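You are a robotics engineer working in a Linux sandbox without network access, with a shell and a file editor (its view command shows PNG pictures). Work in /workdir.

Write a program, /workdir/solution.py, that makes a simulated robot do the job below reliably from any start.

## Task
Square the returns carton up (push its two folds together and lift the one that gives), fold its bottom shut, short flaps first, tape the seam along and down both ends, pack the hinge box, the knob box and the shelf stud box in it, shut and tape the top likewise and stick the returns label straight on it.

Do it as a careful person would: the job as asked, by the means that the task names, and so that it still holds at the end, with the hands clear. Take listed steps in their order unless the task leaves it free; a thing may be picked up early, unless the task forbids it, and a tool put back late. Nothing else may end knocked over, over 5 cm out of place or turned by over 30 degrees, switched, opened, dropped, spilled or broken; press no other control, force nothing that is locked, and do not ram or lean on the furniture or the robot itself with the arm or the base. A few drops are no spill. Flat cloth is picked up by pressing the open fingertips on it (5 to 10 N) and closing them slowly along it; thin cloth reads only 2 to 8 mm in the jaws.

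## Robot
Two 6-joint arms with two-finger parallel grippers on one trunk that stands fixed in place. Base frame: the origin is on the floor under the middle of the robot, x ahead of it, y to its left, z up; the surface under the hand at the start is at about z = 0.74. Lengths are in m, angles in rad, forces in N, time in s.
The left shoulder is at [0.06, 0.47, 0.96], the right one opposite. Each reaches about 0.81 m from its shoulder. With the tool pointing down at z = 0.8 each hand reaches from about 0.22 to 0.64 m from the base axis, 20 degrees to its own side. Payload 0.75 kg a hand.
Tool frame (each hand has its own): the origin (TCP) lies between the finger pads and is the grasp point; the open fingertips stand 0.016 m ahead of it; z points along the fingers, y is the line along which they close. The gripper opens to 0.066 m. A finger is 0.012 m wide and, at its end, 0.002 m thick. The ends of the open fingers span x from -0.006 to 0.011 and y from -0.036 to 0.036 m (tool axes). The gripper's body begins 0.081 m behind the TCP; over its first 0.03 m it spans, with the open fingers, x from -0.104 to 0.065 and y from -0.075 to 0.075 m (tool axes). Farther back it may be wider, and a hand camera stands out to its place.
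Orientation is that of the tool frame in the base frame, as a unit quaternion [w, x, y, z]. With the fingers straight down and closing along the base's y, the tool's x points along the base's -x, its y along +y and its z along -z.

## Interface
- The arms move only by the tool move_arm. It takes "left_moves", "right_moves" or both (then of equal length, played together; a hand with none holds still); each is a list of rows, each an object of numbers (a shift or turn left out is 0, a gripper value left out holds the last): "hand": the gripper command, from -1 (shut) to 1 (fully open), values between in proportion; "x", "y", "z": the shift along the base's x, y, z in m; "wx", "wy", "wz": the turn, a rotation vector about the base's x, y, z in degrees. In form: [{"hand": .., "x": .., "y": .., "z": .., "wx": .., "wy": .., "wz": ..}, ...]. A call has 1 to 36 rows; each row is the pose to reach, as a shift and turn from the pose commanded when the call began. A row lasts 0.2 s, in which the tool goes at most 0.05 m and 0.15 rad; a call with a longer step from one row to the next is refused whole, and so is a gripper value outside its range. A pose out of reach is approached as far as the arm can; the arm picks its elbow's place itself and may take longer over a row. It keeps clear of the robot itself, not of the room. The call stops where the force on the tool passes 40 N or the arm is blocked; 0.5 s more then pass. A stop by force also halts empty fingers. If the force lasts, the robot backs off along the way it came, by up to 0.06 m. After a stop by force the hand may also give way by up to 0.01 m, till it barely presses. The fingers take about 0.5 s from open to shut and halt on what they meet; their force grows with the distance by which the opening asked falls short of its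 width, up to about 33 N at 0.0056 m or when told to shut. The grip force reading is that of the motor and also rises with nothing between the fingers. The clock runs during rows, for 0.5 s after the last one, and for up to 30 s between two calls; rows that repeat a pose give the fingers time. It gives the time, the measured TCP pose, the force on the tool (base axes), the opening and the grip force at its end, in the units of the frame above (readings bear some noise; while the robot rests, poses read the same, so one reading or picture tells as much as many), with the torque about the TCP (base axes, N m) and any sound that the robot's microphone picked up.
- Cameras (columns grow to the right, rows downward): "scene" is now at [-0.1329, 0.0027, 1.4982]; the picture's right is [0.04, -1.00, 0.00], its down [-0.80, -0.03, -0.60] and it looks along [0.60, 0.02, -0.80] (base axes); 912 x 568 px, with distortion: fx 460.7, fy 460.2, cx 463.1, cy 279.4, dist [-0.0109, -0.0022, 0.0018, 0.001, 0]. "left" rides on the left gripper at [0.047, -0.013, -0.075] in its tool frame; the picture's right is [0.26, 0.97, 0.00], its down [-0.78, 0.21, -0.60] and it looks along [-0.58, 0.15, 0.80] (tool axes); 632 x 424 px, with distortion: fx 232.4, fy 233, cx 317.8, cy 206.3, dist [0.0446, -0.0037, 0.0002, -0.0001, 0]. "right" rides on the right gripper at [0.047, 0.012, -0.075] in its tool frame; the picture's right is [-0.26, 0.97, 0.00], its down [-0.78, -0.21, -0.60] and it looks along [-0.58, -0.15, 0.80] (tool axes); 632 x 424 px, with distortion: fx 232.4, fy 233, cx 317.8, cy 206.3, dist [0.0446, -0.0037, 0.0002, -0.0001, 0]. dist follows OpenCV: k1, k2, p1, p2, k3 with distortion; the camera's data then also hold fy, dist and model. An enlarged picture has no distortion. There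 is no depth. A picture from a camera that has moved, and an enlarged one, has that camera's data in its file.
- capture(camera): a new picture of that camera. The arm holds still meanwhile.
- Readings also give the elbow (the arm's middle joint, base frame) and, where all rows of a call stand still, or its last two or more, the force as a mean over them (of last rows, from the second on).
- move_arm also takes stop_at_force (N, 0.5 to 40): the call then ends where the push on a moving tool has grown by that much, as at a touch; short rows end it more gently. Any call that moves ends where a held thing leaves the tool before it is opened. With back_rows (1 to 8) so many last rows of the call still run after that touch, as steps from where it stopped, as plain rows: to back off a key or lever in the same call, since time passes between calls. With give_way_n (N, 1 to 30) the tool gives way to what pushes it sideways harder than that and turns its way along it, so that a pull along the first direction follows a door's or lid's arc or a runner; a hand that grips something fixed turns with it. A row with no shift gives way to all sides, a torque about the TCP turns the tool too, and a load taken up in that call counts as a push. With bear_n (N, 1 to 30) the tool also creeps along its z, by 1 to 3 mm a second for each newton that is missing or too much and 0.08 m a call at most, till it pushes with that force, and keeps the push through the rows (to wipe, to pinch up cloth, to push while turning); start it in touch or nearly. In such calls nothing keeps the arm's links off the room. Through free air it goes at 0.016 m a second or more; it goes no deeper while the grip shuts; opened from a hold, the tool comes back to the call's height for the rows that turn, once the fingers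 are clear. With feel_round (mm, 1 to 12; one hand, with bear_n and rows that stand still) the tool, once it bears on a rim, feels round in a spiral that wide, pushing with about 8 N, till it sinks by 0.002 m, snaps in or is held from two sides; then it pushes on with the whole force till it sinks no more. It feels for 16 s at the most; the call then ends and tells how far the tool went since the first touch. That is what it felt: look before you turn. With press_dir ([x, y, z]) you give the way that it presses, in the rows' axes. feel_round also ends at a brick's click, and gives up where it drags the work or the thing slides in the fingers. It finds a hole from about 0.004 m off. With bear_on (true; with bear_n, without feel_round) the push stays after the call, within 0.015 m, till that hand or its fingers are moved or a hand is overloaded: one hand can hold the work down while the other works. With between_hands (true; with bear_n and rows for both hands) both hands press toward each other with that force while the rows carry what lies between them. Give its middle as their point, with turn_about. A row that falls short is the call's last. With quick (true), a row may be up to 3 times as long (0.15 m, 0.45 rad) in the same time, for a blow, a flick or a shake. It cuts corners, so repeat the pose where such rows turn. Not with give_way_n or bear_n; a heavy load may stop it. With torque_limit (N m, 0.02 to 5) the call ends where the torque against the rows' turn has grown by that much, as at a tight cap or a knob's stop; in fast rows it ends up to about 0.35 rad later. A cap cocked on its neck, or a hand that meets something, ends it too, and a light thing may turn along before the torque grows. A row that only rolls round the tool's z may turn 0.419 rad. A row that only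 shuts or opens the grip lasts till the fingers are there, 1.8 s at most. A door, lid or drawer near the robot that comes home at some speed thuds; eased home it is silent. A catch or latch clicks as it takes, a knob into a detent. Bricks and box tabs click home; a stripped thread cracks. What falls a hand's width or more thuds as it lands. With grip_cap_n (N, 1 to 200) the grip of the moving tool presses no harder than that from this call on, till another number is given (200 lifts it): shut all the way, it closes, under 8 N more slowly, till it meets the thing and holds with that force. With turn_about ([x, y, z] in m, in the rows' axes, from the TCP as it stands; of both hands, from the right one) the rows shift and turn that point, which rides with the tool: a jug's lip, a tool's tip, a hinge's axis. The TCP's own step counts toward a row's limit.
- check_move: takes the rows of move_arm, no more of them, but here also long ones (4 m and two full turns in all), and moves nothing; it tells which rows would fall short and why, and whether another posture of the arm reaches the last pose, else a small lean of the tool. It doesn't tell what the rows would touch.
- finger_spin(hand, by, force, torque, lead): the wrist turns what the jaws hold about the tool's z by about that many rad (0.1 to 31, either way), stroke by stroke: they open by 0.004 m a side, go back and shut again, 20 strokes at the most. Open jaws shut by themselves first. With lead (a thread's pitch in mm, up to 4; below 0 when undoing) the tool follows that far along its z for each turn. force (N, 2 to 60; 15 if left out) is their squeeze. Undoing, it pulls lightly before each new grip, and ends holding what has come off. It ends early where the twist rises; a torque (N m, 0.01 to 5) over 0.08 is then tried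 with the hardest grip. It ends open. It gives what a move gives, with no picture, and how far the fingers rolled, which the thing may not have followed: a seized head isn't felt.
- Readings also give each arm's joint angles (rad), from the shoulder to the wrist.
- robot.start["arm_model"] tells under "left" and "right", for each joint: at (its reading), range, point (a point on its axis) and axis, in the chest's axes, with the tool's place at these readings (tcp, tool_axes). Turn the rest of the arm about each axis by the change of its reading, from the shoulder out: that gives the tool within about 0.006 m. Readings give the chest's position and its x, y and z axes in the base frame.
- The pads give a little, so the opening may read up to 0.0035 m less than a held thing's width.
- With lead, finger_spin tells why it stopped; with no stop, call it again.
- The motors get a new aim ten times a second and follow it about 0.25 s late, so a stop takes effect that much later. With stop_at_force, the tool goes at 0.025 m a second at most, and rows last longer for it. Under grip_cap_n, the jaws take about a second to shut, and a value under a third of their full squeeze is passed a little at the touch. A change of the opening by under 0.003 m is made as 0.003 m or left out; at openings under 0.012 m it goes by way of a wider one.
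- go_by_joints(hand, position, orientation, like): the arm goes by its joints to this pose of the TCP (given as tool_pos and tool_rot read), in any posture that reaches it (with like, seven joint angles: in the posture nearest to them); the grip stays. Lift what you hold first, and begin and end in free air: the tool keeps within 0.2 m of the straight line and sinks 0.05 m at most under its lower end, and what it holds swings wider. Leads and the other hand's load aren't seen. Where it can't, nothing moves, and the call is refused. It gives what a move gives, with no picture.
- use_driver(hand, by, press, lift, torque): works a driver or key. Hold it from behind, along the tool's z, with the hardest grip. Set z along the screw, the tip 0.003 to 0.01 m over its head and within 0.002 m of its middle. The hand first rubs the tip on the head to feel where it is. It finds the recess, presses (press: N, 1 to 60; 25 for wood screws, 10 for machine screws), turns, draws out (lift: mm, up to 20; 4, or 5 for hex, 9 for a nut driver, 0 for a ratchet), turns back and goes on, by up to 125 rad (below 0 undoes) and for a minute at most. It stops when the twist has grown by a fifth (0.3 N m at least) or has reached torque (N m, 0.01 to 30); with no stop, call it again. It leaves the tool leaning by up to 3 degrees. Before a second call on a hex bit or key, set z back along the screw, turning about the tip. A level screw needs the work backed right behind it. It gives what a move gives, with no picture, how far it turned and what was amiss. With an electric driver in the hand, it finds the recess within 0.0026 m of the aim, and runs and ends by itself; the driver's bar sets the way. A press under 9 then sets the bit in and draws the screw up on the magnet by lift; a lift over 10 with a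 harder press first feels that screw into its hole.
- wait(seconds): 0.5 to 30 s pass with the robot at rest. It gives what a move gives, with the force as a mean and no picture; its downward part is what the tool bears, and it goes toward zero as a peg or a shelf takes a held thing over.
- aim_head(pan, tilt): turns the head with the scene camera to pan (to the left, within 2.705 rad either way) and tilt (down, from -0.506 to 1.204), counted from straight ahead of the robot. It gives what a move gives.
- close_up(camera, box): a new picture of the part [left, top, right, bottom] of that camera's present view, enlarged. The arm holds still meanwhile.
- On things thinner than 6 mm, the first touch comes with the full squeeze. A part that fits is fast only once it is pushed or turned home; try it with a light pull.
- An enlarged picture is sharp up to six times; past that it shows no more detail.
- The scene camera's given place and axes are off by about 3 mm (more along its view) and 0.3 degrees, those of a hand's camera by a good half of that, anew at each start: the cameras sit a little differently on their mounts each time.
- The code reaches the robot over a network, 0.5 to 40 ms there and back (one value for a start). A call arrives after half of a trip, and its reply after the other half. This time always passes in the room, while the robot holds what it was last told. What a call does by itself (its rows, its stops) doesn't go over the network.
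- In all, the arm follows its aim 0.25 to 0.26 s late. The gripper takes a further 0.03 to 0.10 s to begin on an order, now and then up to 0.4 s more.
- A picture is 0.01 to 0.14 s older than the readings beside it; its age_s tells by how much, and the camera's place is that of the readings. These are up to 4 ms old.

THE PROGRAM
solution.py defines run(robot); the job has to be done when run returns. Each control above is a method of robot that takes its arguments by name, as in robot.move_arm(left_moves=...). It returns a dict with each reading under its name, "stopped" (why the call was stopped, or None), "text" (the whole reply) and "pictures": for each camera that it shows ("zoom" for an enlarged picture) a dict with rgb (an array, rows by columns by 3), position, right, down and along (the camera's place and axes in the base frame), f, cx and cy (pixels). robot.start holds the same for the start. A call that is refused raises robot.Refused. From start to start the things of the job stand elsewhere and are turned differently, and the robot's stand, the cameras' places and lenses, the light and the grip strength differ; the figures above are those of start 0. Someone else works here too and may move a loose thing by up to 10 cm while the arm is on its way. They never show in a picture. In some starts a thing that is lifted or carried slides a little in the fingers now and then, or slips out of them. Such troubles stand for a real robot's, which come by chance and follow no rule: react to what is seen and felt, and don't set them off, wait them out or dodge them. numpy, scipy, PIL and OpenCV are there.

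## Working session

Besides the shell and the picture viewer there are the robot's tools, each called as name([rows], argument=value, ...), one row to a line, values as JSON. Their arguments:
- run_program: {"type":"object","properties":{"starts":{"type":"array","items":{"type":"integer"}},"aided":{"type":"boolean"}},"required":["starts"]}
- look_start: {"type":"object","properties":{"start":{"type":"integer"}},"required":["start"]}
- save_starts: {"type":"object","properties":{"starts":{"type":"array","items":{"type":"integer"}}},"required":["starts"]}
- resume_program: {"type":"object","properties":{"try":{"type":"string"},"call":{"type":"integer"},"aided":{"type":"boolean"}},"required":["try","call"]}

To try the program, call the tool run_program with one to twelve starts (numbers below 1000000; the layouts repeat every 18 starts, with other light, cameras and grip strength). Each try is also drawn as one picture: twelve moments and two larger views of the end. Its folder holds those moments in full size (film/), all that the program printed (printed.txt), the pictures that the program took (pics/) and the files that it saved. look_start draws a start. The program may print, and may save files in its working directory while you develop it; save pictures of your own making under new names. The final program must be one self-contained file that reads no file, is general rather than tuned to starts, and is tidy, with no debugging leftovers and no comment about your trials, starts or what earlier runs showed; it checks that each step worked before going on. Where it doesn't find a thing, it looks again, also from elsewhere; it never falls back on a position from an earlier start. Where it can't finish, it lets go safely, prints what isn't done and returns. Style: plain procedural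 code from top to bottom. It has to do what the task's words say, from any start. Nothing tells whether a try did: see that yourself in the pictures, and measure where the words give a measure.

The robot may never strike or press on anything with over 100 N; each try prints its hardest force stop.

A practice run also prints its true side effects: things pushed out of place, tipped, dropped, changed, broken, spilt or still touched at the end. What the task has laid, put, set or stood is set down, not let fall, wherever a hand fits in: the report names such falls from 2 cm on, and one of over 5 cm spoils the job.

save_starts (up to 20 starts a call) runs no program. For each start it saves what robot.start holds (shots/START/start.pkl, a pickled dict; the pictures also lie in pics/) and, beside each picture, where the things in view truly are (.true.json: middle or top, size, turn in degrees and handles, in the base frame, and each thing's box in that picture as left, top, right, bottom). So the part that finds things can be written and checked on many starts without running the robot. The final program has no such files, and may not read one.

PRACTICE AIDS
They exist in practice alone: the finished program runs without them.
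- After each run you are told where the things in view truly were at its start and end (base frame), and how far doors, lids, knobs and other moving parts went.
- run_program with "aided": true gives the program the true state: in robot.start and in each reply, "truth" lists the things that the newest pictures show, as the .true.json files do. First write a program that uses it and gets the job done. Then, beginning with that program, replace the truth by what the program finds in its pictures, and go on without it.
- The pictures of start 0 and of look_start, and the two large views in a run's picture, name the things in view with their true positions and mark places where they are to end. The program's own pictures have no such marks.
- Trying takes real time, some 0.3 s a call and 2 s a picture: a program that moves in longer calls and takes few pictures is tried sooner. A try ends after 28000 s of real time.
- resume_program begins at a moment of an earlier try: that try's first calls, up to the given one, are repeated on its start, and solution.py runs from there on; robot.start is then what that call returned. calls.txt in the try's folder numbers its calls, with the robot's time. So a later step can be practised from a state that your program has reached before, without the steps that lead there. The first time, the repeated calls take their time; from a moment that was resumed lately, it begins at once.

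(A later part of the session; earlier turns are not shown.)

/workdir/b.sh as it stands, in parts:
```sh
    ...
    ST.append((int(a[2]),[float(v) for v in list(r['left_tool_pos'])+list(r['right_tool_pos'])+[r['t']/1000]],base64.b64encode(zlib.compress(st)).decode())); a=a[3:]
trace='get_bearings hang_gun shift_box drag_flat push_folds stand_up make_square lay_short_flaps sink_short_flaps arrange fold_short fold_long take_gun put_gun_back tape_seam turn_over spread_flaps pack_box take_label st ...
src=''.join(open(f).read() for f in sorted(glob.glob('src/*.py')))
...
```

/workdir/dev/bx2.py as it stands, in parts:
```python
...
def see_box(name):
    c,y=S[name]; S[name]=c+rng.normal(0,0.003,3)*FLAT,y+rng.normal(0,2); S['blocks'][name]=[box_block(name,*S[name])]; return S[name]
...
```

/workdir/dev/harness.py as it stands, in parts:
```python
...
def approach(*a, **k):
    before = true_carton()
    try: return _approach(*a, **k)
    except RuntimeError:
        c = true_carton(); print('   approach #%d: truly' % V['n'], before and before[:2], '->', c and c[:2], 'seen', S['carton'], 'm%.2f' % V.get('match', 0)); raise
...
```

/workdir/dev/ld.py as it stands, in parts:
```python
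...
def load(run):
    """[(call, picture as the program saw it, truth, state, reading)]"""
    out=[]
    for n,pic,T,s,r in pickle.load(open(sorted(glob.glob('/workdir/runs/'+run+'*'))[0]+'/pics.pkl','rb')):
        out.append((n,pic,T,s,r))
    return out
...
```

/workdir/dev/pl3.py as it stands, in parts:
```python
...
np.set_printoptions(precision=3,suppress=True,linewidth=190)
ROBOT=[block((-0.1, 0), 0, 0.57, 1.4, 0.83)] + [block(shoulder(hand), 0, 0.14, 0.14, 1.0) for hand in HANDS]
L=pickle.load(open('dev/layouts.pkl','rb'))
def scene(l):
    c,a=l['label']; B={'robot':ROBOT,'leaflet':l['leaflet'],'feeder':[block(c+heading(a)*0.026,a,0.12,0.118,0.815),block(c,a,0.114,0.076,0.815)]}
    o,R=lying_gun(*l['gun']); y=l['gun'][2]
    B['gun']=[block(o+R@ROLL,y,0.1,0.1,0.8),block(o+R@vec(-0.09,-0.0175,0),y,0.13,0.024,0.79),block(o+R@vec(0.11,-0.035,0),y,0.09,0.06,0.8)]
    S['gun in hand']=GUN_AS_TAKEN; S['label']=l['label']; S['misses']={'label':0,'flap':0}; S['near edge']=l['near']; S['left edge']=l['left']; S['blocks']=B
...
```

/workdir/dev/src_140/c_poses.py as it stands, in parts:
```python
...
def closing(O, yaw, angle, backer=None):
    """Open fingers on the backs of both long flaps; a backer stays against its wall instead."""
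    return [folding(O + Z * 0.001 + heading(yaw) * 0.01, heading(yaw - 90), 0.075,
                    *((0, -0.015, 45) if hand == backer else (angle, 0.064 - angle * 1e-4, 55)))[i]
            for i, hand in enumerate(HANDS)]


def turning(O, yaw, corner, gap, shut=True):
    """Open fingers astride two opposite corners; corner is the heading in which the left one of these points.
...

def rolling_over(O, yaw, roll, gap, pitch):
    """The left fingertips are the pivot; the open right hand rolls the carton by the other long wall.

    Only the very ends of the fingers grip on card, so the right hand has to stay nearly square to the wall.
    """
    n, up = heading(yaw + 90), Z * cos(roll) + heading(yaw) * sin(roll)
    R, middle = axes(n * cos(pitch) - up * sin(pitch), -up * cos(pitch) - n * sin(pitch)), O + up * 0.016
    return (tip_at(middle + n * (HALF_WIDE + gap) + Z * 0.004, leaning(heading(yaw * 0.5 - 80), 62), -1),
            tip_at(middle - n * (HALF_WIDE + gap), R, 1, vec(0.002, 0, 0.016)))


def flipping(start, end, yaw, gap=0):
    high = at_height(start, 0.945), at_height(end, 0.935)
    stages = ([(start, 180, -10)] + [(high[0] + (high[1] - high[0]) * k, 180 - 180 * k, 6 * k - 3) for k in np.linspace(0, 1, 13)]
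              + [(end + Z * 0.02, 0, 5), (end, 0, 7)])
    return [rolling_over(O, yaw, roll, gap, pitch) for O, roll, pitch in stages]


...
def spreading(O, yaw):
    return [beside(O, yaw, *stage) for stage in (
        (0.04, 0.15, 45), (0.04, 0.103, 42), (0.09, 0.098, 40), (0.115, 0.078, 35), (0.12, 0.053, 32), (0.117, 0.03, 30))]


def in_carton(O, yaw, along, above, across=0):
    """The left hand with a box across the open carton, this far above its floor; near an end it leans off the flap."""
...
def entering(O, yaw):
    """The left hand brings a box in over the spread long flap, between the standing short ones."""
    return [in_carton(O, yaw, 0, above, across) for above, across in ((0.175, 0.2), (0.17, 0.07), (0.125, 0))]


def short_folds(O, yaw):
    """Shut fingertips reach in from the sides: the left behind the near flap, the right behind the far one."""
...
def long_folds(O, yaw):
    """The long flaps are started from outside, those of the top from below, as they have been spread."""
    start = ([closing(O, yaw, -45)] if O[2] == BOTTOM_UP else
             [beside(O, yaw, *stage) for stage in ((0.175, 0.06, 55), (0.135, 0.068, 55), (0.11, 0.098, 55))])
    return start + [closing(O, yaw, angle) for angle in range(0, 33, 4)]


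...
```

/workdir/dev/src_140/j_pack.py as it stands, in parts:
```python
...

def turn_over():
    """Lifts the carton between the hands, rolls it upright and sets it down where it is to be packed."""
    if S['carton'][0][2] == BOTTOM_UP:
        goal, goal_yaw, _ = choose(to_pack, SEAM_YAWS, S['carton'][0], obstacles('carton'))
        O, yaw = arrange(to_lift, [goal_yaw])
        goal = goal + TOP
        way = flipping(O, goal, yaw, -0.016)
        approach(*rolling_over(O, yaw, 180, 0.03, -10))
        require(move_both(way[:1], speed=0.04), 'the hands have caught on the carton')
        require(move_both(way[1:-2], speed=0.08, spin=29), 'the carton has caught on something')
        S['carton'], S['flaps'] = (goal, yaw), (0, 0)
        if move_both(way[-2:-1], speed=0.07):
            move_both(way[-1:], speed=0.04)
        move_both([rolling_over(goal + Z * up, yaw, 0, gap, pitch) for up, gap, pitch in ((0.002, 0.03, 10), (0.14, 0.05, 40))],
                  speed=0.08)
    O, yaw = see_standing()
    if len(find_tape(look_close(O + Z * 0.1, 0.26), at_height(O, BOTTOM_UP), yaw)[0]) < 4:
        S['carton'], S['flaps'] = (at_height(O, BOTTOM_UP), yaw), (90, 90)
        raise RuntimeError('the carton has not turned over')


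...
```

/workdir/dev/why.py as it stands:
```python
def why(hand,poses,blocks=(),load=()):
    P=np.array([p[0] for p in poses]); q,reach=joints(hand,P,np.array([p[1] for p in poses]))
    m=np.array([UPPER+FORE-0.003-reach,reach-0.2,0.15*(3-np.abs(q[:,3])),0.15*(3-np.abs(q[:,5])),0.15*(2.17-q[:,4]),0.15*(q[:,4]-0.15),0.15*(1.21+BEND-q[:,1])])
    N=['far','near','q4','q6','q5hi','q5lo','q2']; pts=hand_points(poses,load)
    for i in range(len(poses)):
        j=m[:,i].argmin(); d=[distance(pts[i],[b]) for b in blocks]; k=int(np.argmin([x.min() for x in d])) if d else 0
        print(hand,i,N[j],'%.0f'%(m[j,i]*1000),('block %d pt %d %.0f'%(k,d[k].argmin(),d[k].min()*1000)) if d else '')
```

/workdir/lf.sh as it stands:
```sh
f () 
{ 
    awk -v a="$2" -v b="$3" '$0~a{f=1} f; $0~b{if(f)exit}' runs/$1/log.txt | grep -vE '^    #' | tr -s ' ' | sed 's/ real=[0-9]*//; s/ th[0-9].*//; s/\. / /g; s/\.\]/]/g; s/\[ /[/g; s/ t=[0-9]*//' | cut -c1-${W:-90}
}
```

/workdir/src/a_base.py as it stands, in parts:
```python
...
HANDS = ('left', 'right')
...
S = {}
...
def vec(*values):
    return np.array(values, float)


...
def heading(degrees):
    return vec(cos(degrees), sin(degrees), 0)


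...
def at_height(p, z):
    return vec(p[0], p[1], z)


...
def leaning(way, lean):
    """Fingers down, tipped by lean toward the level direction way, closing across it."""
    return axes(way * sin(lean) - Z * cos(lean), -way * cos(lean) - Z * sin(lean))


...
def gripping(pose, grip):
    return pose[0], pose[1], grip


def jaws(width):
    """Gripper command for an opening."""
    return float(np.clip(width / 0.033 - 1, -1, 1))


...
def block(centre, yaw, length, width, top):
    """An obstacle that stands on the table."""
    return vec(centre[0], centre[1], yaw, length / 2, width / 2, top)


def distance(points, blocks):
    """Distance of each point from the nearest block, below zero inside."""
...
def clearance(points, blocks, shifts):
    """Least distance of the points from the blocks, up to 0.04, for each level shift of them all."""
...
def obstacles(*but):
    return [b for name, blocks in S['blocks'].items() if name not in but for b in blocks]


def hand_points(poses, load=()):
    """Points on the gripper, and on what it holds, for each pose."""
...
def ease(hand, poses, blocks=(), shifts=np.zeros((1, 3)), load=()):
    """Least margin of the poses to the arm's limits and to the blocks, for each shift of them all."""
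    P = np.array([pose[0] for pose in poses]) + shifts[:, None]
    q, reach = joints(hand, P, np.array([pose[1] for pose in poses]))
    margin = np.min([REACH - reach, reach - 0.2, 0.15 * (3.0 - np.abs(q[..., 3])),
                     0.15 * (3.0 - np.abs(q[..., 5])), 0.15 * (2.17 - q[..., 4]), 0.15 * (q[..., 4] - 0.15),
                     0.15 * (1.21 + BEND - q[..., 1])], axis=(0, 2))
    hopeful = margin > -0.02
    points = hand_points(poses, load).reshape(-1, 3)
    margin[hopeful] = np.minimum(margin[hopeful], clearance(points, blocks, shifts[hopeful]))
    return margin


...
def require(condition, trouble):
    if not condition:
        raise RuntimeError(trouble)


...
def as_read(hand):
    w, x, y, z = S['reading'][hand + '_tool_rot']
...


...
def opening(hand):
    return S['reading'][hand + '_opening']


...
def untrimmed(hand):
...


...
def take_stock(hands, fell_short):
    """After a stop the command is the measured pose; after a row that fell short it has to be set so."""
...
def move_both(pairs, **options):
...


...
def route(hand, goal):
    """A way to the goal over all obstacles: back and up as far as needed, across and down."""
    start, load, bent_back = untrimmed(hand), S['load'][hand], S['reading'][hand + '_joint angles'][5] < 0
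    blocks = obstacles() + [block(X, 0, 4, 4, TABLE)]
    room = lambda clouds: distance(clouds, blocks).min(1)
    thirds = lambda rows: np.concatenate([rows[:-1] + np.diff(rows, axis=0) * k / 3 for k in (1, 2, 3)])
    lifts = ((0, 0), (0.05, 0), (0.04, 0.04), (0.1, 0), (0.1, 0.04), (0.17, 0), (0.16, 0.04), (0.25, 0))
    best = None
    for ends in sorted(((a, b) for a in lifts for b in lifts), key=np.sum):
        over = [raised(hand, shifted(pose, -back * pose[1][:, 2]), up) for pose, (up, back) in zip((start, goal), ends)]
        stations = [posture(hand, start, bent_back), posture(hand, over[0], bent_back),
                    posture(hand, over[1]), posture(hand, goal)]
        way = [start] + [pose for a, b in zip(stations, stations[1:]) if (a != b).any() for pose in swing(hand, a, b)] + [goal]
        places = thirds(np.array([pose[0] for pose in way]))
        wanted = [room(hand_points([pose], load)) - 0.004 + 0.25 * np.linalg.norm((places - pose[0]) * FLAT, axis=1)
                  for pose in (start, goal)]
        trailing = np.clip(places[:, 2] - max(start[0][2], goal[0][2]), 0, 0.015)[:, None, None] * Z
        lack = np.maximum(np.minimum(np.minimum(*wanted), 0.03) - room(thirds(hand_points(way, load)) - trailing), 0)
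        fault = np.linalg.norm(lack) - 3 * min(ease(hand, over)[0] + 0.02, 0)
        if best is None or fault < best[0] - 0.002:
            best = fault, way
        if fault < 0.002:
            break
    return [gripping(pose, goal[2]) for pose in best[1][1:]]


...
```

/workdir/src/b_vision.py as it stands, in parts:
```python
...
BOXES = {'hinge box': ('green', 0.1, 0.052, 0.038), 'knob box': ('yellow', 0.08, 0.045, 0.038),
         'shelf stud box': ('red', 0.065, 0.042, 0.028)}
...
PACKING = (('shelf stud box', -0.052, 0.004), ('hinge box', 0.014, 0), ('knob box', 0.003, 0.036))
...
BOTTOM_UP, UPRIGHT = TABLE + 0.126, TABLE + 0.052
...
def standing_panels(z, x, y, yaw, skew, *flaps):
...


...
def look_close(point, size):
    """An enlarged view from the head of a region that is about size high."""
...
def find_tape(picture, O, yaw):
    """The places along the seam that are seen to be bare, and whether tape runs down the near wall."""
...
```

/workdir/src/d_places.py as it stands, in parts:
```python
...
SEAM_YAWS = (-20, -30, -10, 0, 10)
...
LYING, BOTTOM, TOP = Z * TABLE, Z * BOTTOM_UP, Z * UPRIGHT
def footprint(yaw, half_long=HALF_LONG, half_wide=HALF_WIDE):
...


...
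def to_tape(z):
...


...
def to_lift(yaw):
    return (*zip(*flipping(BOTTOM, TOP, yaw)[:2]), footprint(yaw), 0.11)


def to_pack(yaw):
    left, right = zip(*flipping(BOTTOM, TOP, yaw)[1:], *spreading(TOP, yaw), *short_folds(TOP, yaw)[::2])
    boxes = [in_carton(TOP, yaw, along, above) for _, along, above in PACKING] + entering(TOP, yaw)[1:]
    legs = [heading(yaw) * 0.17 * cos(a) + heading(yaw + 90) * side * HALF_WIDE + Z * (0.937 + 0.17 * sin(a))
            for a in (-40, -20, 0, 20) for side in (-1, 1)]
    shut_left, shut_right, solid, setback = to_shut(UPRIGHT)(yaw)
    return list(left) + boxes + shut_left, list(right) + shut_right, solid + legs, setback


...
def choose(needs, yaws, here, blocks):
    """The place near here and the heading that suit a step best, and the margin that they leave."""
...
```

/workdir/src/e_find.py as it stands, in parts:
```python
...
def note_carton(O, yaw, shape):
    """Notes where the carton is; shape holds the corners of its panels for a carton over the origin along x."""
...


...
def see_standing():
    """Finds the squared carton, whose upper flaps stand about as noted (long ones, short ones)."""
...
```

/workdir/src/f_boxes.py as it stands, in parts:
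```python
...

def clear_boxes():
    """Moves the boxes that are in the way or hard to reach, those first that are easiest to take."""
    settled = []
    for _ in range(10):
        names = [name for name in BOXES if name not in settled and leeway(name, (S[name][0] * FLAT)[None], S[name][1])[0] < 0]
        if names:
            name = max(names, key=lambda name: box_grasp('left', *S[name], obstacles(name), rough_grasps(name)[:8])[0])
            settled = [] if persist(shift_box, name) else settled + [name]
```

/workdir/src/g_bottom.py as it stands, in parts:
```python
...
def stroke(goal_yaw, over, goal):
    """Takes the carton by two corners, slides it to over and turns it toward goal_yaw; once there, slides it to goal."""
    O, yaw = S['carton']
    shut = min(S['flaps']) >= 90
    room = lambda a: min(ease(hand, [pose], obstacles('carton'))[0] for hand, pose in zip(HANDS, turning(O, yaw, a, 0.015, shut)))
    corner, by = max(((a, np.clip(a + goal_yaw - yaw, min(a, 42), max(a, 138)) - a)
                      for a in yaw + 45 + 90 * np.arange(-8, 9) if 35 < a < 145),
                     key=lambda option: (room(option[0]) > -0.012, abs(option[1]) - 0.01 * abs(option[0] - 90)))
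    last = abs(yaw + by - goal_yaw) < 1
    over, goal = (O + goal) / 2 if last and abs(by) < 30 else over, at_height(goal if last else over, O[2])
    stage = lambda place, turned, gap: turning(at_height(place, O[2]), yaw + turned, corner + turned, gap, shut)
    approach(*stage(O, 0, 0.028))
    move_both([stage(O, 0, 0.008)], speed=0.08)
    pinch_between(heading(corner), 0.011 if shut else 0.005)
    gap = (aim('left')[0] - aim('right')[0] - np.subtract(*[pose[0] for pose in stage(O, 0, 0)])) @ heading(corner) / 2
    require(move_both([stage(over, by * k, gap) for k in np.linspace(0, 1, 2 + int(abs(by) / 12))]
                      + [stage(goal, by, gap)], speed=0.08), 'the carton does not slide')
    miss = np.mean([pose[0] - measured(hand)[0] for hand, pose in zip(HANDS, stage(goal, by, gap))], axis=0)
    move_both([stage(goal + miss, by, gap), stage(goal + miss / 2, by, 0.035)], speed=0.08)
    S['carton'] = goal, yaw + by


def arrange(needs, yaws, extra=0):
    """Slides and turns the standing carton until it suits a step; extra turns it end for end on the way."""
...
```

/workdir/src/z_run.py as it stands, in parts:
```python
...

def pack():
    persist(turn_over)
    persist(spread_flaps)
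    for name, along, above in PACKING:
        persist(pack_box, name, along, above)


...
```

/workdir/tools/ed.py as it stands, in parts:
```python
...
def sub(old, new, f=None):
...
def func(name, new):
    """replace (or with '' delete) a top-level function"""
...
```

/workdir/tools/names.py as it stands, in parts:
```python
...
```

```bash
cd /workdir && cat > dev/pl6.py <<'P'
import sys
exec(open('/workdir/dev/pl3.py').read().split("if __name__")[0])
def pairs(f):
    return lambda yaw: (*zip(*f(yaw)), footprint(yaw), 0.085)
parts={'flip':pairs(lambda yaw: flipping(BOTTOM,TOP,yaw)[1:]),'spread':pairs(lambda yaw:spreading(TOP,yaw)),'short':pairs(lambda yaw:short_folds(TOP,yaw)[::2]),
 'box':lambda yaw:([in_carton(TOP, yaw, along, above) for _, along, above in PACKING] + entering(TOP, yaw)[1:],[],footprint(yaw),0.085),
 'long0':pairs(lambda yaw:long_folds(TOP,yaw)[:3]),'long':pairs(lambda yaw:long_folds(TOP,yaw)[3::2]),'crease':pairs(lambda yaw:[closing(TOP, yaw, angle, hand) for angle in (60, 90) for hand in HANDS]),'tape':to_tape(UPRIGHT)}
def detail(O,yaw):
    s=''
    for n,f in parts.items():
        l,r,solid,sb=f(yaw); s+=' %s'%n
        for h,p in zip(HANDS,(l,r)):
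            if len(p): s+=' %.0f/%.0f'%(min(ease(h,p,[],O[None])[0],0.04)*1000,clearance(hand_points(p).reshape(-1,3),obstacles(),O[None])[0]*1000)
    return s+' solid %.0f edge %.0f'%(clearance(np.array(footprint(yaw)),obstacles(),O[None])[0]*1000,1000*(O[0]-S['near edge']-0.085))
if __name__=='__main__':
  for k in map(int,sys.argv[1:]):
    scene(L[k]); print('layout',k)
    for yaw in (-20,-10,0,10,20):
        O,_,m=choose(to_pack,[yaw],vec(.38,-.05,0),obstacles()); print(yaw,O[:2],'%.0f'%(m*1000),detail(O,yaw))
P
python3 dev/pl6.py 9 12 4
```

```text
layout 9
-20 [0.37 0.  ] -14  flip 40/-10 -13/35 spread 40/6 25/40 short 26/40 40/34 box 40/12 long0 40/35 36/40 long 40/40 32/40 crease 40/7 24/40 tape 40/30 40/40 solid -14 edge 60
-10 [0.35 0.  ] -13  flip 40/-10 -5/40 spread 40/6 40/40 short -13/40 40/32 box 40/12 long0 40/35 40/40 long 40/40 40/40 crease 40/7 40/40 tape 40/17 40/34 solid -8 edge 40
0 [ 0.33 -0.02] -1  flip 32/1 5/40 spread 40/6 40/40 short 8/36 40/34 box 40/17 long0 40/35 40/40 long 40/40 40/40 crease 40/7 40/40 tape 40/9 40/30 solid -1 edge 20
10 [ 0.33 -0.03] 4  flip 16/6 26/40 spread 36/6 40/40 short 35/36 40/21 box 40/24 long0 40/35 40/40 long 40/40 40/40 crease 35/8 40/40 tape 30/5 40/19 solid 4 edge 20
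20 [ 0.34 -0.03] -8  flip 4/8 40/15 spread 18/6 40/40 short 40/36 34/5 box 40/21 long0 26/35 40/39 long 21/40 40/40 crease 14/7 40/40 tape -0/15 -6/2 solid -8 edge 30
layout 12
-20 [ 0.41 -0.03] -7  flip 40/40 -7/40 spread 40/32 35/40 short 34/40 40/40 box -3/40 long0 40/40 40/40 long 40/40 40/40 crease 40/38 36/40 tape 40/34 40/40 solid -1 edge 40
-10 [ 0.4  -0.04] 0  flip 40/40 7/40 spread 40/40 40/40 short 2/40 40/40 box 1/40 long0 40/40 40/40 long 40/40 40/40 crease 40/40 40/40 tape 40/34 40/40 solid 0 edge 30
0 [ 0.38 -0.05] 4  flip 40/40 20/40 spread 40/40 40/40 short 4/40 40/40 box 8/40 long0 40/40 40/40 long 40/40 40/40 crease 40/40 40/40 tape 40/34 40/40 solid 30 edge 10
10 [ 0.38 -0.06] 3  flip 40/40 40/40 spread 40/40 40/40 short 34/40 40/40 box 3/40 long0 40/40 40/40 long 40/40 40/40 crease 40/40 40/40 tape 22/34 12/40 solid 40 edge 10
20 [ 0.36 -0.05] -13  flip 11/38 40/40 spread 24/40 40/40 short 40/39 29/40 box 24/40 long0 29/40 40/40 long 18/40 40/40 crease 12/40 40/40 tape -11/22 -13/40 solid 40 edge -10
layout 4
-20 [0.45 0.02] 8  flip 40/16 9/40 spread 40/39 40/40 short 40/40 13/40 box 8/40 long0 40/35 40/40 long 40/40 40/40 crease 40/27 33/40 tape 40/40 39/40 solid 40 edge 80
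-10 [0.43 0.01] 13  flip 40/39 23/40 spread 40/40 40/40 short 13/40 17/40 box 20/40 long0 40/40 40/40 long 40/40 40/40 crease 40/40 40/40 tape 40/36 19/40 solid 40 edge 60
0 [ 0.38 -0.05] 4  flip 40/40 20/40 spread 40/40 40/40 short 4/40 40/40 box 8/40 long0 40/40 40/40 long 40/40 40/40 crease 40/40 40/40 tape 40/34 40/40 solid 40 edge 10
10 [ 0.38 -0.05] 7  flip 39/40 40/40 spread 40/40 40/40 short 32/40 40/40 box 11/40 long0 40/40 40/40 long 40/40 40/40 crease 40/40 40/40 tape 28/34 7/40 solid 40 edge 10
20 [ 0.36 -0.05] -13  flip 11/38 40/40 spread 24/40 40/40 short 40/39 29/40 box 24/40 long0 29/40 40/40 long 18/40 40/40 crease 12/40 40/40 tape -11/22 -13/40 solid 40 edge -10
```

```bash
cd /workdir && . ./lf.sh; W=110 f 142_start27 'MARK 1210' 'Trying' ; cat > dev/rt3.py <<'P'
exec(open('/workdir/dev/ld.py').read())
run,base,n=sys.argv[1],int(sys.argv[2]),int(sys.argv[3])
S.update(pickle.loads(pickle.load(open('runs/%s/states.pkl'%run,'rb'))[base]))
its=load(run); it=[i for i in its if i[0]==n][0]; nx=[i for i in its if i[0]>n][0]
S.update(nx[3]); S['reading']=nx[4]; goals={h:untrimmed(h) for h in HANDS}; c=S['carton']
S.update(it[3]); S['reading']=it[4]; note_carton(*c,S['carton shape']); print(c)
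for h in sys.argv[4:]:
    w=[untrimmed(h)]+route(h,gripping(goals[h],1))
    for p in w: pts=hand_points([p])[0]; d=distance(pts,S['blocks']['carton']); print(h,p[0],p[1][:,2].round(2),'carton %.0f pt %d'%(d.min()*1000,d.argmin()),'robot %.0f'%(distance(pts,S['blocks']['robot']).min()*1000))
P
python3 dev/rt3.py 142_start27 1210 1262 right
```

```text
MARK 1210 put_gun_back O[0.339 -0.05 0.792] y6.0 t[-0 -0 1]
 carton #1216 [0.338 -0.049] 6.2 [] m0.97 
 tape #1217 ########## near wall True
 carton #1218 [0.338 -0.049] 6.2 [] m0.97 
 choose to_turn [0.36 -0.13] 0 3
 choose to_tape [0.34 -0.05] 10 12
 carton #1222 [0.338 -0.049] 6.4 [] m0.97 err [-1 1] 0.4
 stroke -> [0.36 -0.13] 93
 carton #1232 [0.356 -0.132] 76.8 [] m0.98 err [-1 -1] 0.8
 carton #1236 [0.356 -0.132] 76.8 [] m0.98 err [-1 -1] 0.8
 stroke -> [0.36 -0.13] 93
 carton #1248 [0.361 -0.129] 87.7 [] m0.98 err [-1 -0] 0.7
 carton #1252 [0.361 -0.129] 87.5 [] m0.97 err [-1 -1] 0.5
 stroke -> [0.36 -0.13] 183
 carton #1261 [0.365 -0.125] 179.0 [] m0.97 err [-1 1] 0.0
 carton #1265 [0.339 -0.119] 174.4 [] m0.98 err [-1 1] 0.4
 approach #1265: truly (array([0.366, -0.126, 0.792]), np.float64(179.0)) -> (array([0.341, -0.119, 0.792]), n
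Trying again, because the carton has been movedTraceback (most recent call last):
  File "/workdir/dev/rt3.py", line 4, in <module>
    its=load(run); it=[i for i in its if i[0]==n][0]; nx=[i for i in its if i[0]>n][0]
                      ~~~~~~~~~~~~~~~~~~~~~~~~~~~^^^
IndexError: list index out of range
```

```bash
cd /workdir && python3 dev/rt3.py 142_start27 1210 1261 right left
```

```text
(array([ 0.365, -0.125,  0.792]), np.float64(179.03812821748903))
right [ 0.286 -0.628  1.028] [ 0.02 -0.02 -1.  ] carton 427 pt 24 robot 152
right [ 0.286 -0.628  1.028] [ 0.02 -0.02 -1.  ] carton 427 pt 24 robot 152
left [0.285 0.626 1.03 ] [ 0.02  0.01 -1.  ] carton 648 pt 12 robot 151
left [0.285 0.626 1.03 ] [ 0.02  0.01 -1.  ] carton 648 pt 12 robot 151
```

```bash
cd /workdir && cat > dev/rt3.py <<'P'
exec(open('/workdir/dev/ld.py').read())
run,base,n=sys.argv[1],int(sys.argv[2]),int(sys.argv[3])
S.update(pickle.loads(pickle.load(open('runs/%s/states.pkl'%run,'rb'))[base]))
its=load(run); it=[i for i in its if i[0]==n][0]; nx=[i for i in its if i[0]>n][0]
S['reading']=nx[4]; goals={h:as_read(h) for h in HANDS}; c=nx[3]['carton']
S['reading']=it[4]; note_carton(*c,S['carton shape']); print(c); take_stock(HANDS,False)
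for h in sys.argv[4:]:
    w=[untrimmed(h)]+route(h,gripping(goals[h],1))
    for p in w: pts=hand_points([p])[0]; d=distance(pts,S['blocks']['carton']); print(h,p[0],p[1][:,2].round(2),'carton %.0f pt %d'%(d.min()*1000,d.argmin()),'robot %.0f'%(distance(pts,S['blocks']['robot']).min()*1000))
P
python3 dev/rt3.py 142_start27 1210 1261 right left
```

```text
(array([ 0.365, -0.125,  0.792]), np.float64(179.03812821748903))
right [ 0.474 -0.221  0.826] [-0.19  0.57 -0.8 ] carton 22 pt 24 robot 237
right [ 0.475 -0.221  0.85 ] [-0.19  0.57 -0.8 ] carton 21 pt 24 robot 247
right [ 0.474 -0.221  0.876] [-0.19  0.57 -0.8 ] carton 26 pt 24 robot 255
right [ 0.44  -0.208  0.892] [-0.12  0.58 -0.81] carton 31 pt 24 robot 223
right [ 0.401 -0.201  0.904] [-0.06  0.58 -0.81] carton 42 pt 24 robot 189
right [ 0.361 -0.203  0.91 ] [ 0.01  0.58 -0.81] carton 48 pt 24 robot 155
right [ 0.322 -0.213  0.911] [ 0.07  0.58 -0.81] carton 49 pt 24 robot 121
right [ 0.285 -0.229  0.906] [ 0.14  0.57 -0.81] carton 46 pt 24 robot 90
right [ 0.251 -0.249  0.897] [ 0.2   0.55 -0.81] carton 55 pt 24 robot 60
right [ 0.253 -0.228  0.864] [ 0.17  0.59 -0.79] carton 27 pt 28 robot 41
right [ 0.259 -0.227  0.824] [ 0.2   0.55 -0.81] carton 24 pt 24 robot 24
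right [ 0.259 -0.227  0.824] [ 0.2   0.55 -0.81] carton 24 pt 24 robot 24
left [ 0.251 -0.032  0.832] [ 0.23 -0.6  -0.76] carton 18 pt 24 robot 19
left [ 0.253 -0.034  0.865] [ 0.24 -0.6  -0.76] carton 17 pt 24 robot 43
left [ 0.253 -0.034  0.899] [ 0.24 -0.6  -0.76] carton 43 pt 24 robot 66
left [ 0.251 -0.032  0.932] [ 0.23 -0.6  -0.76] carton 76 pt 24 robot 94
left [ 0.295 -0.039  0.927] [ 0.21 -0.55 -0.81] carton 65 pt 28 robot 113
left [ 0.339 -0.043  0.923] [ 0.14 -0.51 -0.85] carton 60 pt 28 robot 143
left [ 0.381 -0.042  0.921] [ 0.05 -0.51 -0.86] carton 59 pt 28 robot 177
left [ 0.412 -0.037  0.922] [-0.04 -0.54 -0.84] carton 62 pt 28 robot 206
left [ 0.437 -0.028  0.926] [-0.11 -0.57 -0.82] carton 66 pt 24 robot 230
left [ 0.457 -0.017  0.93 ] [-0.18 -0.6  -0.78] carton 73 pt 24 robot 251
left [ 0.464 -0.024  0.897] [-0.18 -0.6  -0.78] carton 43 pt 24 robot 249
left [ 0.47  -0.028  0.864] [-0.18 -0.6  -0.78] carton 23 pt 24 robot 247
left [ 0.474 -0.032  0.83 ] [-0.18 -0.6  -0.78] carton 20 pt 28 robot 238
left [ 0.474 -0.032  0.83 ] [-0.18 -0.6  -0.78] carton 20 pt 28 robot 238
```

```bash
cd /workdir && cat > dev/x1.py <<'P'
exec(open('/workdir/dev/ld.py').read())
run='142_start27'
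S.update(pickle.loads(pickle.load(open('runs/%s/states.pkl'%run,'rb'))[1210]))
for it in load(run):
    S['reading']=it[4]
    for h in HANDS:
        p=as_read(h); pts=hand_points([gripping(p,jaws(opening(h)))])[0]; d=distance(pts,S['blocks']['robot'][:1])
        if d.min()<0.022: print(it[0],h,p[0],p[1][:,2].round(2),'%.0f'%(d.min()*1000),d.argmin(),pts[d.argmin()])
P
python3 dev/x1.py; grep -E "^ *(1037|1164|1272|1275)[ .:]" runs/142_start27/calls.txt | cut -c1-200; grep -h "robot's body" runs/13[5-9]*/log.txt runs/14*/log.txt | wc -l
```

```text
119 right [ 0.239 -0.029  0.805] [-0.29  0.56 -0.77] 20 24 [ 0.205 -0.04   0.79 ]
994 left [ 0.215 -0.042  0.825] [ 0.45 -0.01 -0.89] 20 29 [ 0.202 -0.088  0.841]
995 left [ 0.215 -0.042  0.825] [ 0.45 -0.01 -0.89] 20 29 [ 0.202 -0.088  0.841]
1040 right [ 0.239 -0.145  0.825] [ 0.21  0.55 -0.81] 10 25 [ 0.19  -0.144  0.838]
1084 right [ 0.25  -0.224  0.826] [ 0.23  0.54 -0.81] 19 5 [ 0.193 -0.306  0.847]
1096 right [ 0.247 -0.177  0.818] [ 0.09  0.58 -0.81] 15 25 [ 0.199 -0.186  0.832]
1097 right [ 0.247 -0.177  0.818] [ 0.09  0.58 -0.81] 15 25 [ 0.199 -0.186  0.832]
1101 right [ 0.247 -0.177  0.818] [ 0.09  0.58 -0.81] 14 25 [ 0.199 -0.186  0.832]
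1109 right [ 0.247 -0.177  0.818] [ 0.09  0.58 -0.81] 14 25 [ 0.199 -0.186  0.832]
1178 left [ 0.214 -0.068  0.83 ] [ 0.46  0.03 -0.89] 21 25 [ 0.199 -0.023  0.846]
1179 left [ 0.214 -0.068  0.83 ] [ 0.46  0.03 -0.89] 21 25 [ 0.199 -0.023  0.846]
1222 right [ 0.247 -0.164  0.824] [ 0.13  0.58 -0.81] 16 25 [ 0.199 -0.169  0.837]
1261 left [ 0.251 -0.032  0.832] [ 0.23 -0.6  -0.76] 19 17 [0.195 0.053 0.847]
1037 1212.4 s move_arm
1164 1337.0 s move_arm
1272 1462.3 s move_arm
1275 1464.5 s move_arm
14
```

```bash
cd /workdir && cat > dev/x1.py <<'P'
exec(open('/workdir/dev/ld.py').read()); exec(open('/workdir/dev/why.py').read())
run='142_start27'
S.update(pickle.loads(pickle.load(open('runs/%s/states.pkl'%run,'rb'))[1210]))
for O,yaw in ((vec(.339,-.119,UPRIGHT),174.4),(vec(.365,-.125,UPRIGHT),179)):
  for gap in (0.015,0.028):
    a=yaw-135
    for h,p in zip(HANDS,turning(O,yaw,a,gap)): print(O,gap,p[0],end=' '); why(h,[p],obstacles('carton'))
for it in load(run):
    if 1026<it[0]<1042: print(it[0],it[3]['carton'])
P
python3 dev/x1.py
```

```text
[ 0.339 -0.119  0.792] 0.015 [ 0.443 -0.04   0.83 ] left 0 far 18 block 4 pt 4 37
[ 0.339 -0.119  0.792] 0.015 [ 0.235 -0.198  0.83 ] right 0 near 5 block 0 pt 25 14
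[ 0.339 -0.119  0.792] 0.028 [ 0.453 -0.032  0.83 ] left 0 far 16 block 5 pt 1 36
[ 0.339 -0.119  0.792] 0.028 [ 0.225 -0.206  0.83 ] right 0 near -7 block 0 pt 24 10
[ 0.365 -0.125  0.792] 0.015 [ 0.462 -0.038  0.83 ] left 0 far 14 block 5 pt 1 28
[ 0.365 -0.125  0.792] 0.015 [ 0.268 -0.212  0.83 ] right 0 near 22 block 0 pt 26 33
[ 0.365 -0.125  0.792] 0.028 [ 0.471 -0.029  0.83 ] left 0 far 13 block 3 pt 24 24
[ 0.365 -0.125  0.792] 0.028 [ 0.259 -0.221  0.83 ] right 0 near 9 block 0 pt 5 27
1032 (array([ 0.343, -0.042,  0.792]), np.float64(-0.4235218170462518))
1033 (array([ 0.34 , -0.041,  0.792]), np.float64(-0.7867872336344155))
1034 (array([ 0.34 , -0.041,  0.792]), np.float64(-0.7867872336344155))
1040 (array([ 0.34 , -0.042,  0.792]), np.float64(-0.8834549310769955))
```

```bash
cd /workdir && PYTHONPATH=tools python3 - <<'P'
from ed import *
sub("reach - 0.2, 0.15","reach - 0.206, 0.15")
sub("max(start[0][2], goal[0][2]), 0, 0.015)","max(start[0][2], goal[0][2]), 0, 0.028)")
sub("block((-0.1, 0), 0, 0.57, 1.4, 0.83)","block((-0.1, 0), 0, 0.578, 1.4, 0.834)")
sub("zip(HANDS, turning(O, yaw, a, 0.015, shut)))","zip(HANDS, turning(O, yaw, a, 0.028, shut)))")
sub("(room(option[0]) > -0.012, abs(option[1]) - 0.01 * abs(option[0] - 90)))","(min(room(option[0]), -0.008), abs(option[1]) + 100 * room(option[0])))")
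P
. ./lf.sh; W=110 f 142_start2 'MARK 174' 'MARK 3'; python3 dev/pl3.py 3 4 7 9 10 12 16| cut -c1-200
```

```text
MARK 174 drag_flat O[0.421 -0.076 0.746] y-90.0 t[1 -0 -0]
 carton #175 [0.417 -0.078] -90.1 [] m0.95 err [-4 -2] -0.1
 carton #178 [0.418 -0.076] -90.3 [] m0.95 err [-3 -0] -0.3
 carton #200 [0.426 -0.081] -88.2 [-7] m0.97 err [5 -5] 1.8
Trying again, because the carton has stayed flat
 carton #207 [0.418 -0.08 ] -89.9 [] m0.95 
 choose to_square [0.42 -0.08] -90 30
 carton #210 [0.418 -0.077] -90.1 [] m0.95 err [-3 -1] -0.1
 carton #244 [0.424 -0.027] -89.9 [46] m0.98 err [-2 -21] -0.5
MARK 244 push_folds O[0.427 -0.006 0.795] y-89.4 t[1 0 -0]
 carton #246 [0.425 -0.028] -89.8 [45] m0.97 err [-2 -21] -0.3
 choose to_stand [0.4 -0.08] -90 25
 carton #249 [0.424 -0.029] -89.8 [] m0.96 err [-2 -23] -0.4
MARK 255 stand_up 
 carton #256 [0.383 -0.051] -79.8 [36 -2 3 1 0] m0.98 
 choose to_fold_short [0.41 -0.02] -90 25
 carton #259 [0.384 -0.051] -79.5 [] m0.98 err [3 -2] 0.5
 carton #270 [0.404 -0.019] -90.0 [93 -0 1 0 -0] m0.98 
MARK 270 make_square 
 carton #271 [0.404 -0.02 ] -89.8 [93 -0 0 0 -0] m0.98 
 carton #275 [0.404 -0.02 ] -89.7 [] m0.98 err [0 -0] -0.7
MARK 278 lay_short_flaps O[0.397 -0.017 0.866] y-88.0 t[-0 -0 -1]
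 carton #279 [0.399 -0.016] -88.4 [0 2 69 70] m0.98 err [2 1] -0.4
 choose to_turn [0.43 -0.02] 0 27
 choose to_fold_short [0.41 -0.02] -90 25
MARK 279 arrange O[0.397 -0.017 0.866] y-88.0 t[-0 -0 -1]
 carton #280 [0.399 -0.016] -88.6 [1 2 71 70] m0.98 err [2 2] -0.6
 carton #284 [0.398 -0.015] -88.0 [] m0.98 err [1 2] -0.0
MARK 287 sink_short_flaps O[0.392 -0.015 0.866] y-88.0 t[-0 -0 -1]
 carton #288 [0.393 -0.013] -87.9 [0 2 90 89] m0.98 err [1 2] 0.1
 choose to_turn [0.43 -0.01] 0 30
 choose to_shut [0.43 -0.01] -20 30
 carton #292 [0.393 -0.012] -88.0 [] m0.98 err [2 2] -0.0
 stroke -> [0.43 -0.01] -20
 carton #303 [0.427 -0.01 ] -22.5 [1 0 86 93] m0.96 err [1 -1] 0.5
MARK 303 arrange O[0.426 -0.01 0.866] y-23.0 t[-0 -0 -1]
 3 sq 35, -3,-80: 8 st 35, -3,-90:28 sh 35, -3,-90:25 tO 38, -1,0:25 B 38, -1,-20:28 tB 40, -1,0:26 P 34,  0,10:15 tU 42,  0,0:12 T 39,  0,-20:31 L 41,  0,-20:28 3.3s
 4 sq 39,-19,-90:33 st 40,-18,-90:25 sh 41, -2,-90:25 tO 43, -2,0:27 B 43, -2,-20:30 tB 42, -1,0:20 P 43,  1,-10:13 tU 44,  0,0:18 T 44,  0,-20:40 L 44,  0,-20:35 2.7s
 7 sq 47,-21,-90:27 st 45,-15,-90:25 sh 46,  1,-90:25 tO 46,  0,0: 7 B 46,  0,-20:15 tB 45,  0,0: 2 P 43,  1,-10:13 tU 44,  0,0:18 T 44,  0,-20:25 L 44, -8,-20:25 2.9s
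 9 sq 35,-29,-100: 8 st 34,-22,-90:25 sh 35, -7,-90:14 tO 37, -8,0:-10 B 36,-10,-30:12 tB 36,-11,0:11 P 33, -3,10: 4 tU 36,-13,0: 4 T 33,-13,-30: 7 L 38, -8,-30: 9 2.9s
10 sq 36,-20,-80:20 st 36,-20,-90:35 sh 35, -7,-90:16 tO 40, -9,0:18 B 40, -9,-20:28 tB 36, -9,0:20 P 36, -5,10:19 tU 40, -9,0: 6 T 40, -9,-20:34 L 41, -9,-20:28 3.3s
12 sq 47,-26,-80:28 st 41,-18,-90:26 sh 41, -2,-90:25 tO 41,-10,0: 7 B 43,-10,-10:27 tB 40, -8,0:-0 P 38, -5,0: 4 tU 40, -9,0: 6 T 40, -9,-20:30 L 41,-15,-20:28 3.2s
16 sq 33, -7,-90:20 st 35, -7,-90:30 sh 36, -5,-90:29 tO 38, -5,0:23 B 38, -5,-20:35 tB 38, -7,0:25 P 36, -5,10:20 tU 41, -7,0: 7 T 41, -7,-20:33 L 41, -7,-20:28 3.6s
```

```bash
cd /workdir && PYTHONPATH=tools python3 - <<'P'
from ed import *
sub("def rolling_over(O, yaw, roll, gap, pitch):","def rolling_over(O, yaw, roll, gap, pitch, lean=62):")
sub("leaning(heading(yaw * 0.5 - 80), 62), -1)","leaning(heading(yaw * 0.5 - 80), lean), -1)")
func('flipping','''def flipping(start, yaw, end, end_yaw, gap=0):
    high = at_height(start, 0.945), at_height(end, 0.935)
    return ([rolling_over(start, yaw, 180, gap, -10)]
            + [rolling_over(high[0] + (high[1] - high[0]) * k, yaw + (end_yaw - yaw) * k, 180 - 180 * k, gap, 6 * k - 3)
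               for k in np.linspace(0, 1, 13)]
            + [rolling_over(end + Z * 0.02, end_yaw, 0, gap, 5, 48), rolling_over(end, end_yaw, 0, gap, 7, 46)])


def releasing(O, yaw):
    return [rolling_over(O + Z * up, yaw, 0, gap, pitch, 46) for up, gap, pitch in ((0.003, 0.014, 8), (0.03, 0.032, 14), (0.14, 0.05, 40))]
''')
sub("flipping(BOTTOM, TOP, yaw)[:2]","flipping(BOTTOM, yaw, TOP, yaw)[:2]")
sub("*flipping(BOTTOM, TOP, yaw)[1:], *spreading","*flipping(BOTTOM, yaw, TOP, yaw)[1:], *releasing(TOP, yaw), *spreading")
func('turn_over','''def turn_over():
    """Lifts the carton between the hands, rolls it upright and sets it down where it is to be packed."""
    if S['carton'][0][2] == BOTTOM_UP:
        goal, goal_yaw, _ = choose(to_pack, SEAM_YAWS, S['carton'][0], obstacles('carton'))
        O, yaw = arrange(to_lift, [goal_yaw])
        way = flipping(O, yaw, goal + TOP, goal_yaw, -0.016)
        approach(*rolling_over(O, yaw, 180, 0.03, -10))
        require(move_both(way[:1], speed=0.04), 'the hands have caught on the carton')
        require(move_both(way[1:-2], speed=0.08, spin=29), 'the carton has caught on something')
        S['flaps'] = 0, 0
        note_carton(goal + TOP, goal_yaw, standing_panels(UPRIGHT, 0, 0, 0, 90, 0, 0, 0, 0))
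        if move_both(way[-2:-1], speed=0.07):
            move_both(way[-1:], speed=0.04)
        require(move_both(releasing(*S['carton']), speed=0.08), 'a hand has caught on something')
    O, yaw = see_standing()
    if len(find_tape(look_close(O + Z * 0.1, 0.26), at_height(O, BOTTOM_UP), yaw)[0]) < 4:
        S['carton'], S['flaps'] = (at_height(O, BOTTOM_UP), yaw), (90, 90)
        raise RuntimeError('the carton has not turned over')
''')
P
sed -i 's/0, 0.57, 1.4, 0.83)/0, 0.578, 1.4, 0.834)/' dev/pl3.py; sed -i 's/flipping(BOTTOM,TOP,yaw)\[1:\]/flipping(BOTTOM,yaw,TOP,yaw)[1:]+releasing(TOP,yaw)/' dev/pl6.py; python3 dev/pl6.py 9 4 0 | grep -E '^(layout|-10|0|10) '; python3 tools/ed.py standing_panels find_carton find_tape
```

```text
layout 9
-10 [ 0.36 -0.04] -9  flip 40/-0 -8/40 spread 40/6 40/40 short -9/40 40/23 box 23/29 long0 40/35 40/40 long 40/40 40/40 crease 40/13 40/40 tape 40/17 40/25 solid 12 edge 50
0 [ 0.33 -0.04] 2  flip 36/7 2/40 spread 40/6 40/40 short 11/32 40/34 box 40/29 long0 40/35 40/40 long 40/40 40/40 crease 40/11 40/40 tape 40/5 40/30 solid 13 edge 20
10 [ 0.34 -0.05] 6  flip 23/13 27/38 spread 40/6 40/40 short 38/32 40/10 box 32/33 long0 40/35 40/40 long 40/40 40/40 crease 33/13 40/40 tape 25/11 40/19 solid 19 edge 30
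layout 4
-10 [0.43 0.01] 13  flip 40/40 23/40 spread 40/40 40/40 short 13/40 17/40 box 20/40 long0 40/40 40/40 long 40/40 40/40 crease 40/40 40/40 tape 40/31 19/40 solid 40 edge 60
0 [ 0.38 -0.05] 4  flip 40/40 20/40 spread 40/40 40/40 short 4/40 40/40 box 8/40 long0 40/40 40/40 long 40/40 40/40 crease 40/40 40/40 tape 40/30 40/40 solid 40 edge 10
10 [ 0.38 -0.05] 7  flip 28/40 40/40 spread 40/40 40/40 short 32/40 40/40 box 11/40 long0 40/40 40/40 long 40/40 40/40 crease 40/40 40/40 tape 28/30 7/40 solid 40 edge 10
layout 0
-10 [0.43 0.01] 13  flip 40/13 23/40 spread 40/33 40/40 short 13/40 17/40 box 20/40 long0 40/35 40/40 long 40/40 40/40 crease 40/27 40/40 tape 40/31 19/40 solid 40 edge 120
0 [ 0.36 -0.06] 9  flip 37/40 11/40 spread 40/40 40/40 short 9/40 40/40 box 11/40 long0 40/40 40/40 long 40/40 40/40 crease 40/40 40/40 tape 40/22 40/40 solid 40 edge 50
10 [ 0.36 -0.05] 17  flip 25/40 36/40 spread 40/40 40/40 short 35/36 40/40 box 22/40 long0 40/40 40/40 long 40/40 40/40 crease 37/40 40/40 tape 26/17 25/40 solid 40 edge 50
def standing_panels(z, x, y, yaw, skew, *flaps):
    return panels(vec(x, y, z), heading(yaw), heading(yaw + skew), Z, flaps, [0 if z == BOTTOM_UP else 90] * 4)

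def find_carton(picture, parts, guess, steps, stiffness=0.0):
    """Fits the carton to the card in view; the first values are x, y and yaw. A yaw far off the guess has to fit better."""
    drawings = draw(picture, S['drawings']) > 0
    card = patches(morph(picture['card'] & ~drawings, cv2.MORPH_OPEN, 3), 6)
    near = morph(draw(picture, parts(*guess)), cv2.MORPH_DILATE, 9)
    card = [mask for i, mask in enumerate(card) if i == 0 or near[mask].mean() > 0.7]
    if not card:
        return vec(*guess), 0
    card = np.any(card, axis=0)
    shift = on_level(picture, middle_of(card), 0.83) - on_level(picture, middle_of(near), 0.83) if near.any() else 0 * X
    layers = [(card, ~(picture['wood'] | picture['white'] & ~hull(card)), parts)]
    turned = lambda yaws: [(guess[0] + shift[0] * k, guess[1] + shift[1] * k, guess[2] + yaw, *guess[3:])
                           for yaw in yaws for k in (0.5, 1)]
    found = fit(picture, layers, [guess] + turned((0, -15, 15)), steps, stiffness)
    if found[1] < 0.93:
        other = fit(picture, layers, turned((-30, 30, -45, 45, -60, 60, -75, 75, 90)), steps, stiffness)
        return other if other[1] > found[1] + 0.02 else found
    return found


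def find_tape(picture, O, yaw):
    """The places along the seam that are seen to be bare, and whether tape runs down the near wall."""
    u, n = heading(yaw), heading(yaw + 90)

    def bare(point, run):
        points = np.array([[point + run * a + n * b for a in (-0.004, 0, 0.004)] for b in np.linspace(-0.018, 0.018, 10)])
        tape, card = (sample(picture, mask, points).sum() for mask in (picture['orange'], picture['card'] & ~picture['orange']))
        return card > max(tape, 4)

    gaps = [along for along in SEAM_SPOTS if bare(lid(O) + u * along, u)]
    return gaps, not any(bare(lid(O) - u * HALF_LONG - Z * down, Z) for down in (0.016, 0.037))
```

```bash
cd /workdir && grep -B2 "held thing left" runs/*/log.txt | grep -E 'took|held thing|MARK|gripped' | tr -s ' ' | cut -c1-120; grep -l "held thing left" runs/*/printed.txt | tr '\n' ' '; ls -d runs/*/ | wc -l
```

```text
runs/105_start6/log.txt: STOP #112 stopped in row 3 (left hand): the held thing left the tool; the commanded pose is now
runs/114_start6/log.txt- took shelf stud box 52 16 #86 l[0.528 0.175 0.8 ] lag[ 5 -6 20] F[ 1 -1 -3] o41 r[ 0.283 -0.623
runs/114_start6/log.txt: STOP #88 stopped in row 2 (left hand): the held thing left the tool; the commanded pose is now 
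runs/127_start12/log.txt- took knob box [191.88 16. 0.01] #87 l[0.44 0.05 0.801] lag[ 8 -9 19] F[-1 1 -4] o46 r[ 0.283 -
runs/127_start12/log.txt: STOP #88 stopped in row 5 (left hand): the held thing left the tool; the commanded pose is now
runs/135_start12/log.txt-MARK 195 shift_box t=212 real=222 O[ 0.485 -0.339 0.746] y-109.3 t[ 0.9 -0.3 -0. ] th2.0 
runs/135_start12/log.txt: STOP #213 stopped in row 3 (left hand): the held thing left the tool; the commanded pose is no
runs/135_start12/log.txt: STOP #878 stopped in row 1 (left hand): the held thing left the tool; the commanded pose is no
runs/135_start12/log.txt: STOP #960 stopped in row 3 (left hand): the held thing left the tool; the commanded pose is no
runs/138_start10/log.txt-MARK 787 spread_flaps t=916 real=1404 O[ 0.38 -0.048 0.792] y-172.0 t[-0. -0. 1.] th87.8 bb=90 
runs/138_start10/log.txt: STOP #802 stopped in row 3 (left hand): the held thing left the tool; the commanded pose is no
runs/138_start6/log.txt: STOP #703 stopped in row 1 (left hand): the held thing left the tool; the commanded pose is now
runs/142_start30/log.txt- took hinge box [ 0. 16. 0.] #173 l[0.281 0.625 1.025] lag[0 0 5] F[ 0 0 -1] o66 r[ 0.505 -0.08
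runs/142_start30/log.txt: STOP #174 stopped in row 1 (right hand): the held thing left the tool; the commanded pose is n
runs/142_start32/log.txt: STOP #945 stopped in row 3 (left hand): the held thing left the tool; the commanded pose is no
runs/142_start8/log.txt: STOP #749 stopped in row 1 (left hand): the held thing left the tool; the commanded pose is now
runs/040_start0/printed.txt runs/058_start0/printed.txt runs/096_start0/printed.txt runs/105_start6/printed.txt runs/114_start6/printed.txt runs/127_start12/printed.txt runs/135_start12/printed.txt runs/138_start10/printed.txt runs/138_start6/printed.txt runs/142_start32/printed.txt runs/142_start8/printed.txt 211
```

```bash
cd /workdir && PYTHONPATH=tools python3 - <<'P'
from ed import *
sub('''def clear_boxes():
    """Moves the boxes that are in the way or hard to reach, those first that are easiest to take."""
    settled = []
''','''def clear_boxes(least=0.0):
    """Moves the boxes that have less leeway than this, those first that are easiest to take."""
    settled = []
    for name in BOXES:
        see_box(name)
''')
sub("S[name][1])[0] < 0]","S[name][1])[0] < least]")
sub('''def pack():
''','''def pack():
    clear_boxes(-0.01)
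''')
P
python3 tools/ed.py look look_close draw sample find_box; ./b.sh -r 142_start2 174 'V["verbose"]=1; V["keep"]=1
_m=move
def move(*a,**k):
    r=_m(*a,**k)
    if V["n"]>186: peek(0.5); print(cs())
    return r
push_folds()'
```

```text
def look(camera='scene'):
    """A picture with its colours sorted. A camera's first one has to show the table, to learn the wood's colour."""
    S[camera + ' view'] = picture = true_view(call('capture', camera=camera)['pictures'][camera], camera)
    if camera + ' wood' not in S:
        middle, half = (vec(0.47, -0.11, 0), (0.13, 0.49)) if camera == 'scene' else (measured(camera)[0], (0.15, 0.15))
        grid = np.stack(np.meshgrid(*[np.arange(-h, h, 0.005) for h in half], 0), -1)[:, :, 0]
        S[camera + ' wood'] = wood_colour(picture, at_height(middle, TABLE) + grid)
    return sort_colours(picture, S[camera + ' wood'])

def look_close(point, size):
    """An enlarged view from the head of a region that is about size high."""
    view = S['scene view']
    height, width = view['rgb'].shape[:2]
    half = min(view['f'] * size / 2 / ((point - view['position']) @ view['along']), height / 2 - 1)
    half = vec(half * width / height, half)
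    centre = np.clip(project(view, point), half, vec(width, height) - half)
    reply = call('close_up', camera='scene', box=np.r_[centre - half, centre + half].astype(int).tolist())
    picture = true_view(reply['pictures']['zoom'], 'scene')
    picture.update(rgb=cv2.resize(picture['rgb'], None, fx=0.5, fy=0.5, interpolation=cv2.INTER_AREA),
                   f=picture['f'] / 2, cx=picture['cx'] / 2 - 0.25, cy=picture['cy'] / 2 - 0.25)
    return sort_colours(picture, S['scene wood'])

def draw(picture, parts):
    """The silhouette of convex parts, each given by its corners."""
    canvas = np.zeros(picture['rgb'].shape[:2], np.uint8)
    for corners in (project(picture, parts) * 16).astype(np.int32):
        cv2.fillConvexPoly(canvas, cv2.convexHull(corners), 1, cv2.LINE_8, 4)
    return canvas

def sample(picture, layer, points):
    where = project(picture, points).astype(np.float32)
    return cv2.remap(layer.astype(np.float32), where[..., 0], where[..., 1], cv2.INTER_LINEAR)

def find_box(picture, name):
    size = vec(*BOXES[name][1:])
    return find_cuboid(picture, box_masks(picture, name), picture['dark'], size, TABLE + size[2] / 2)

built
```

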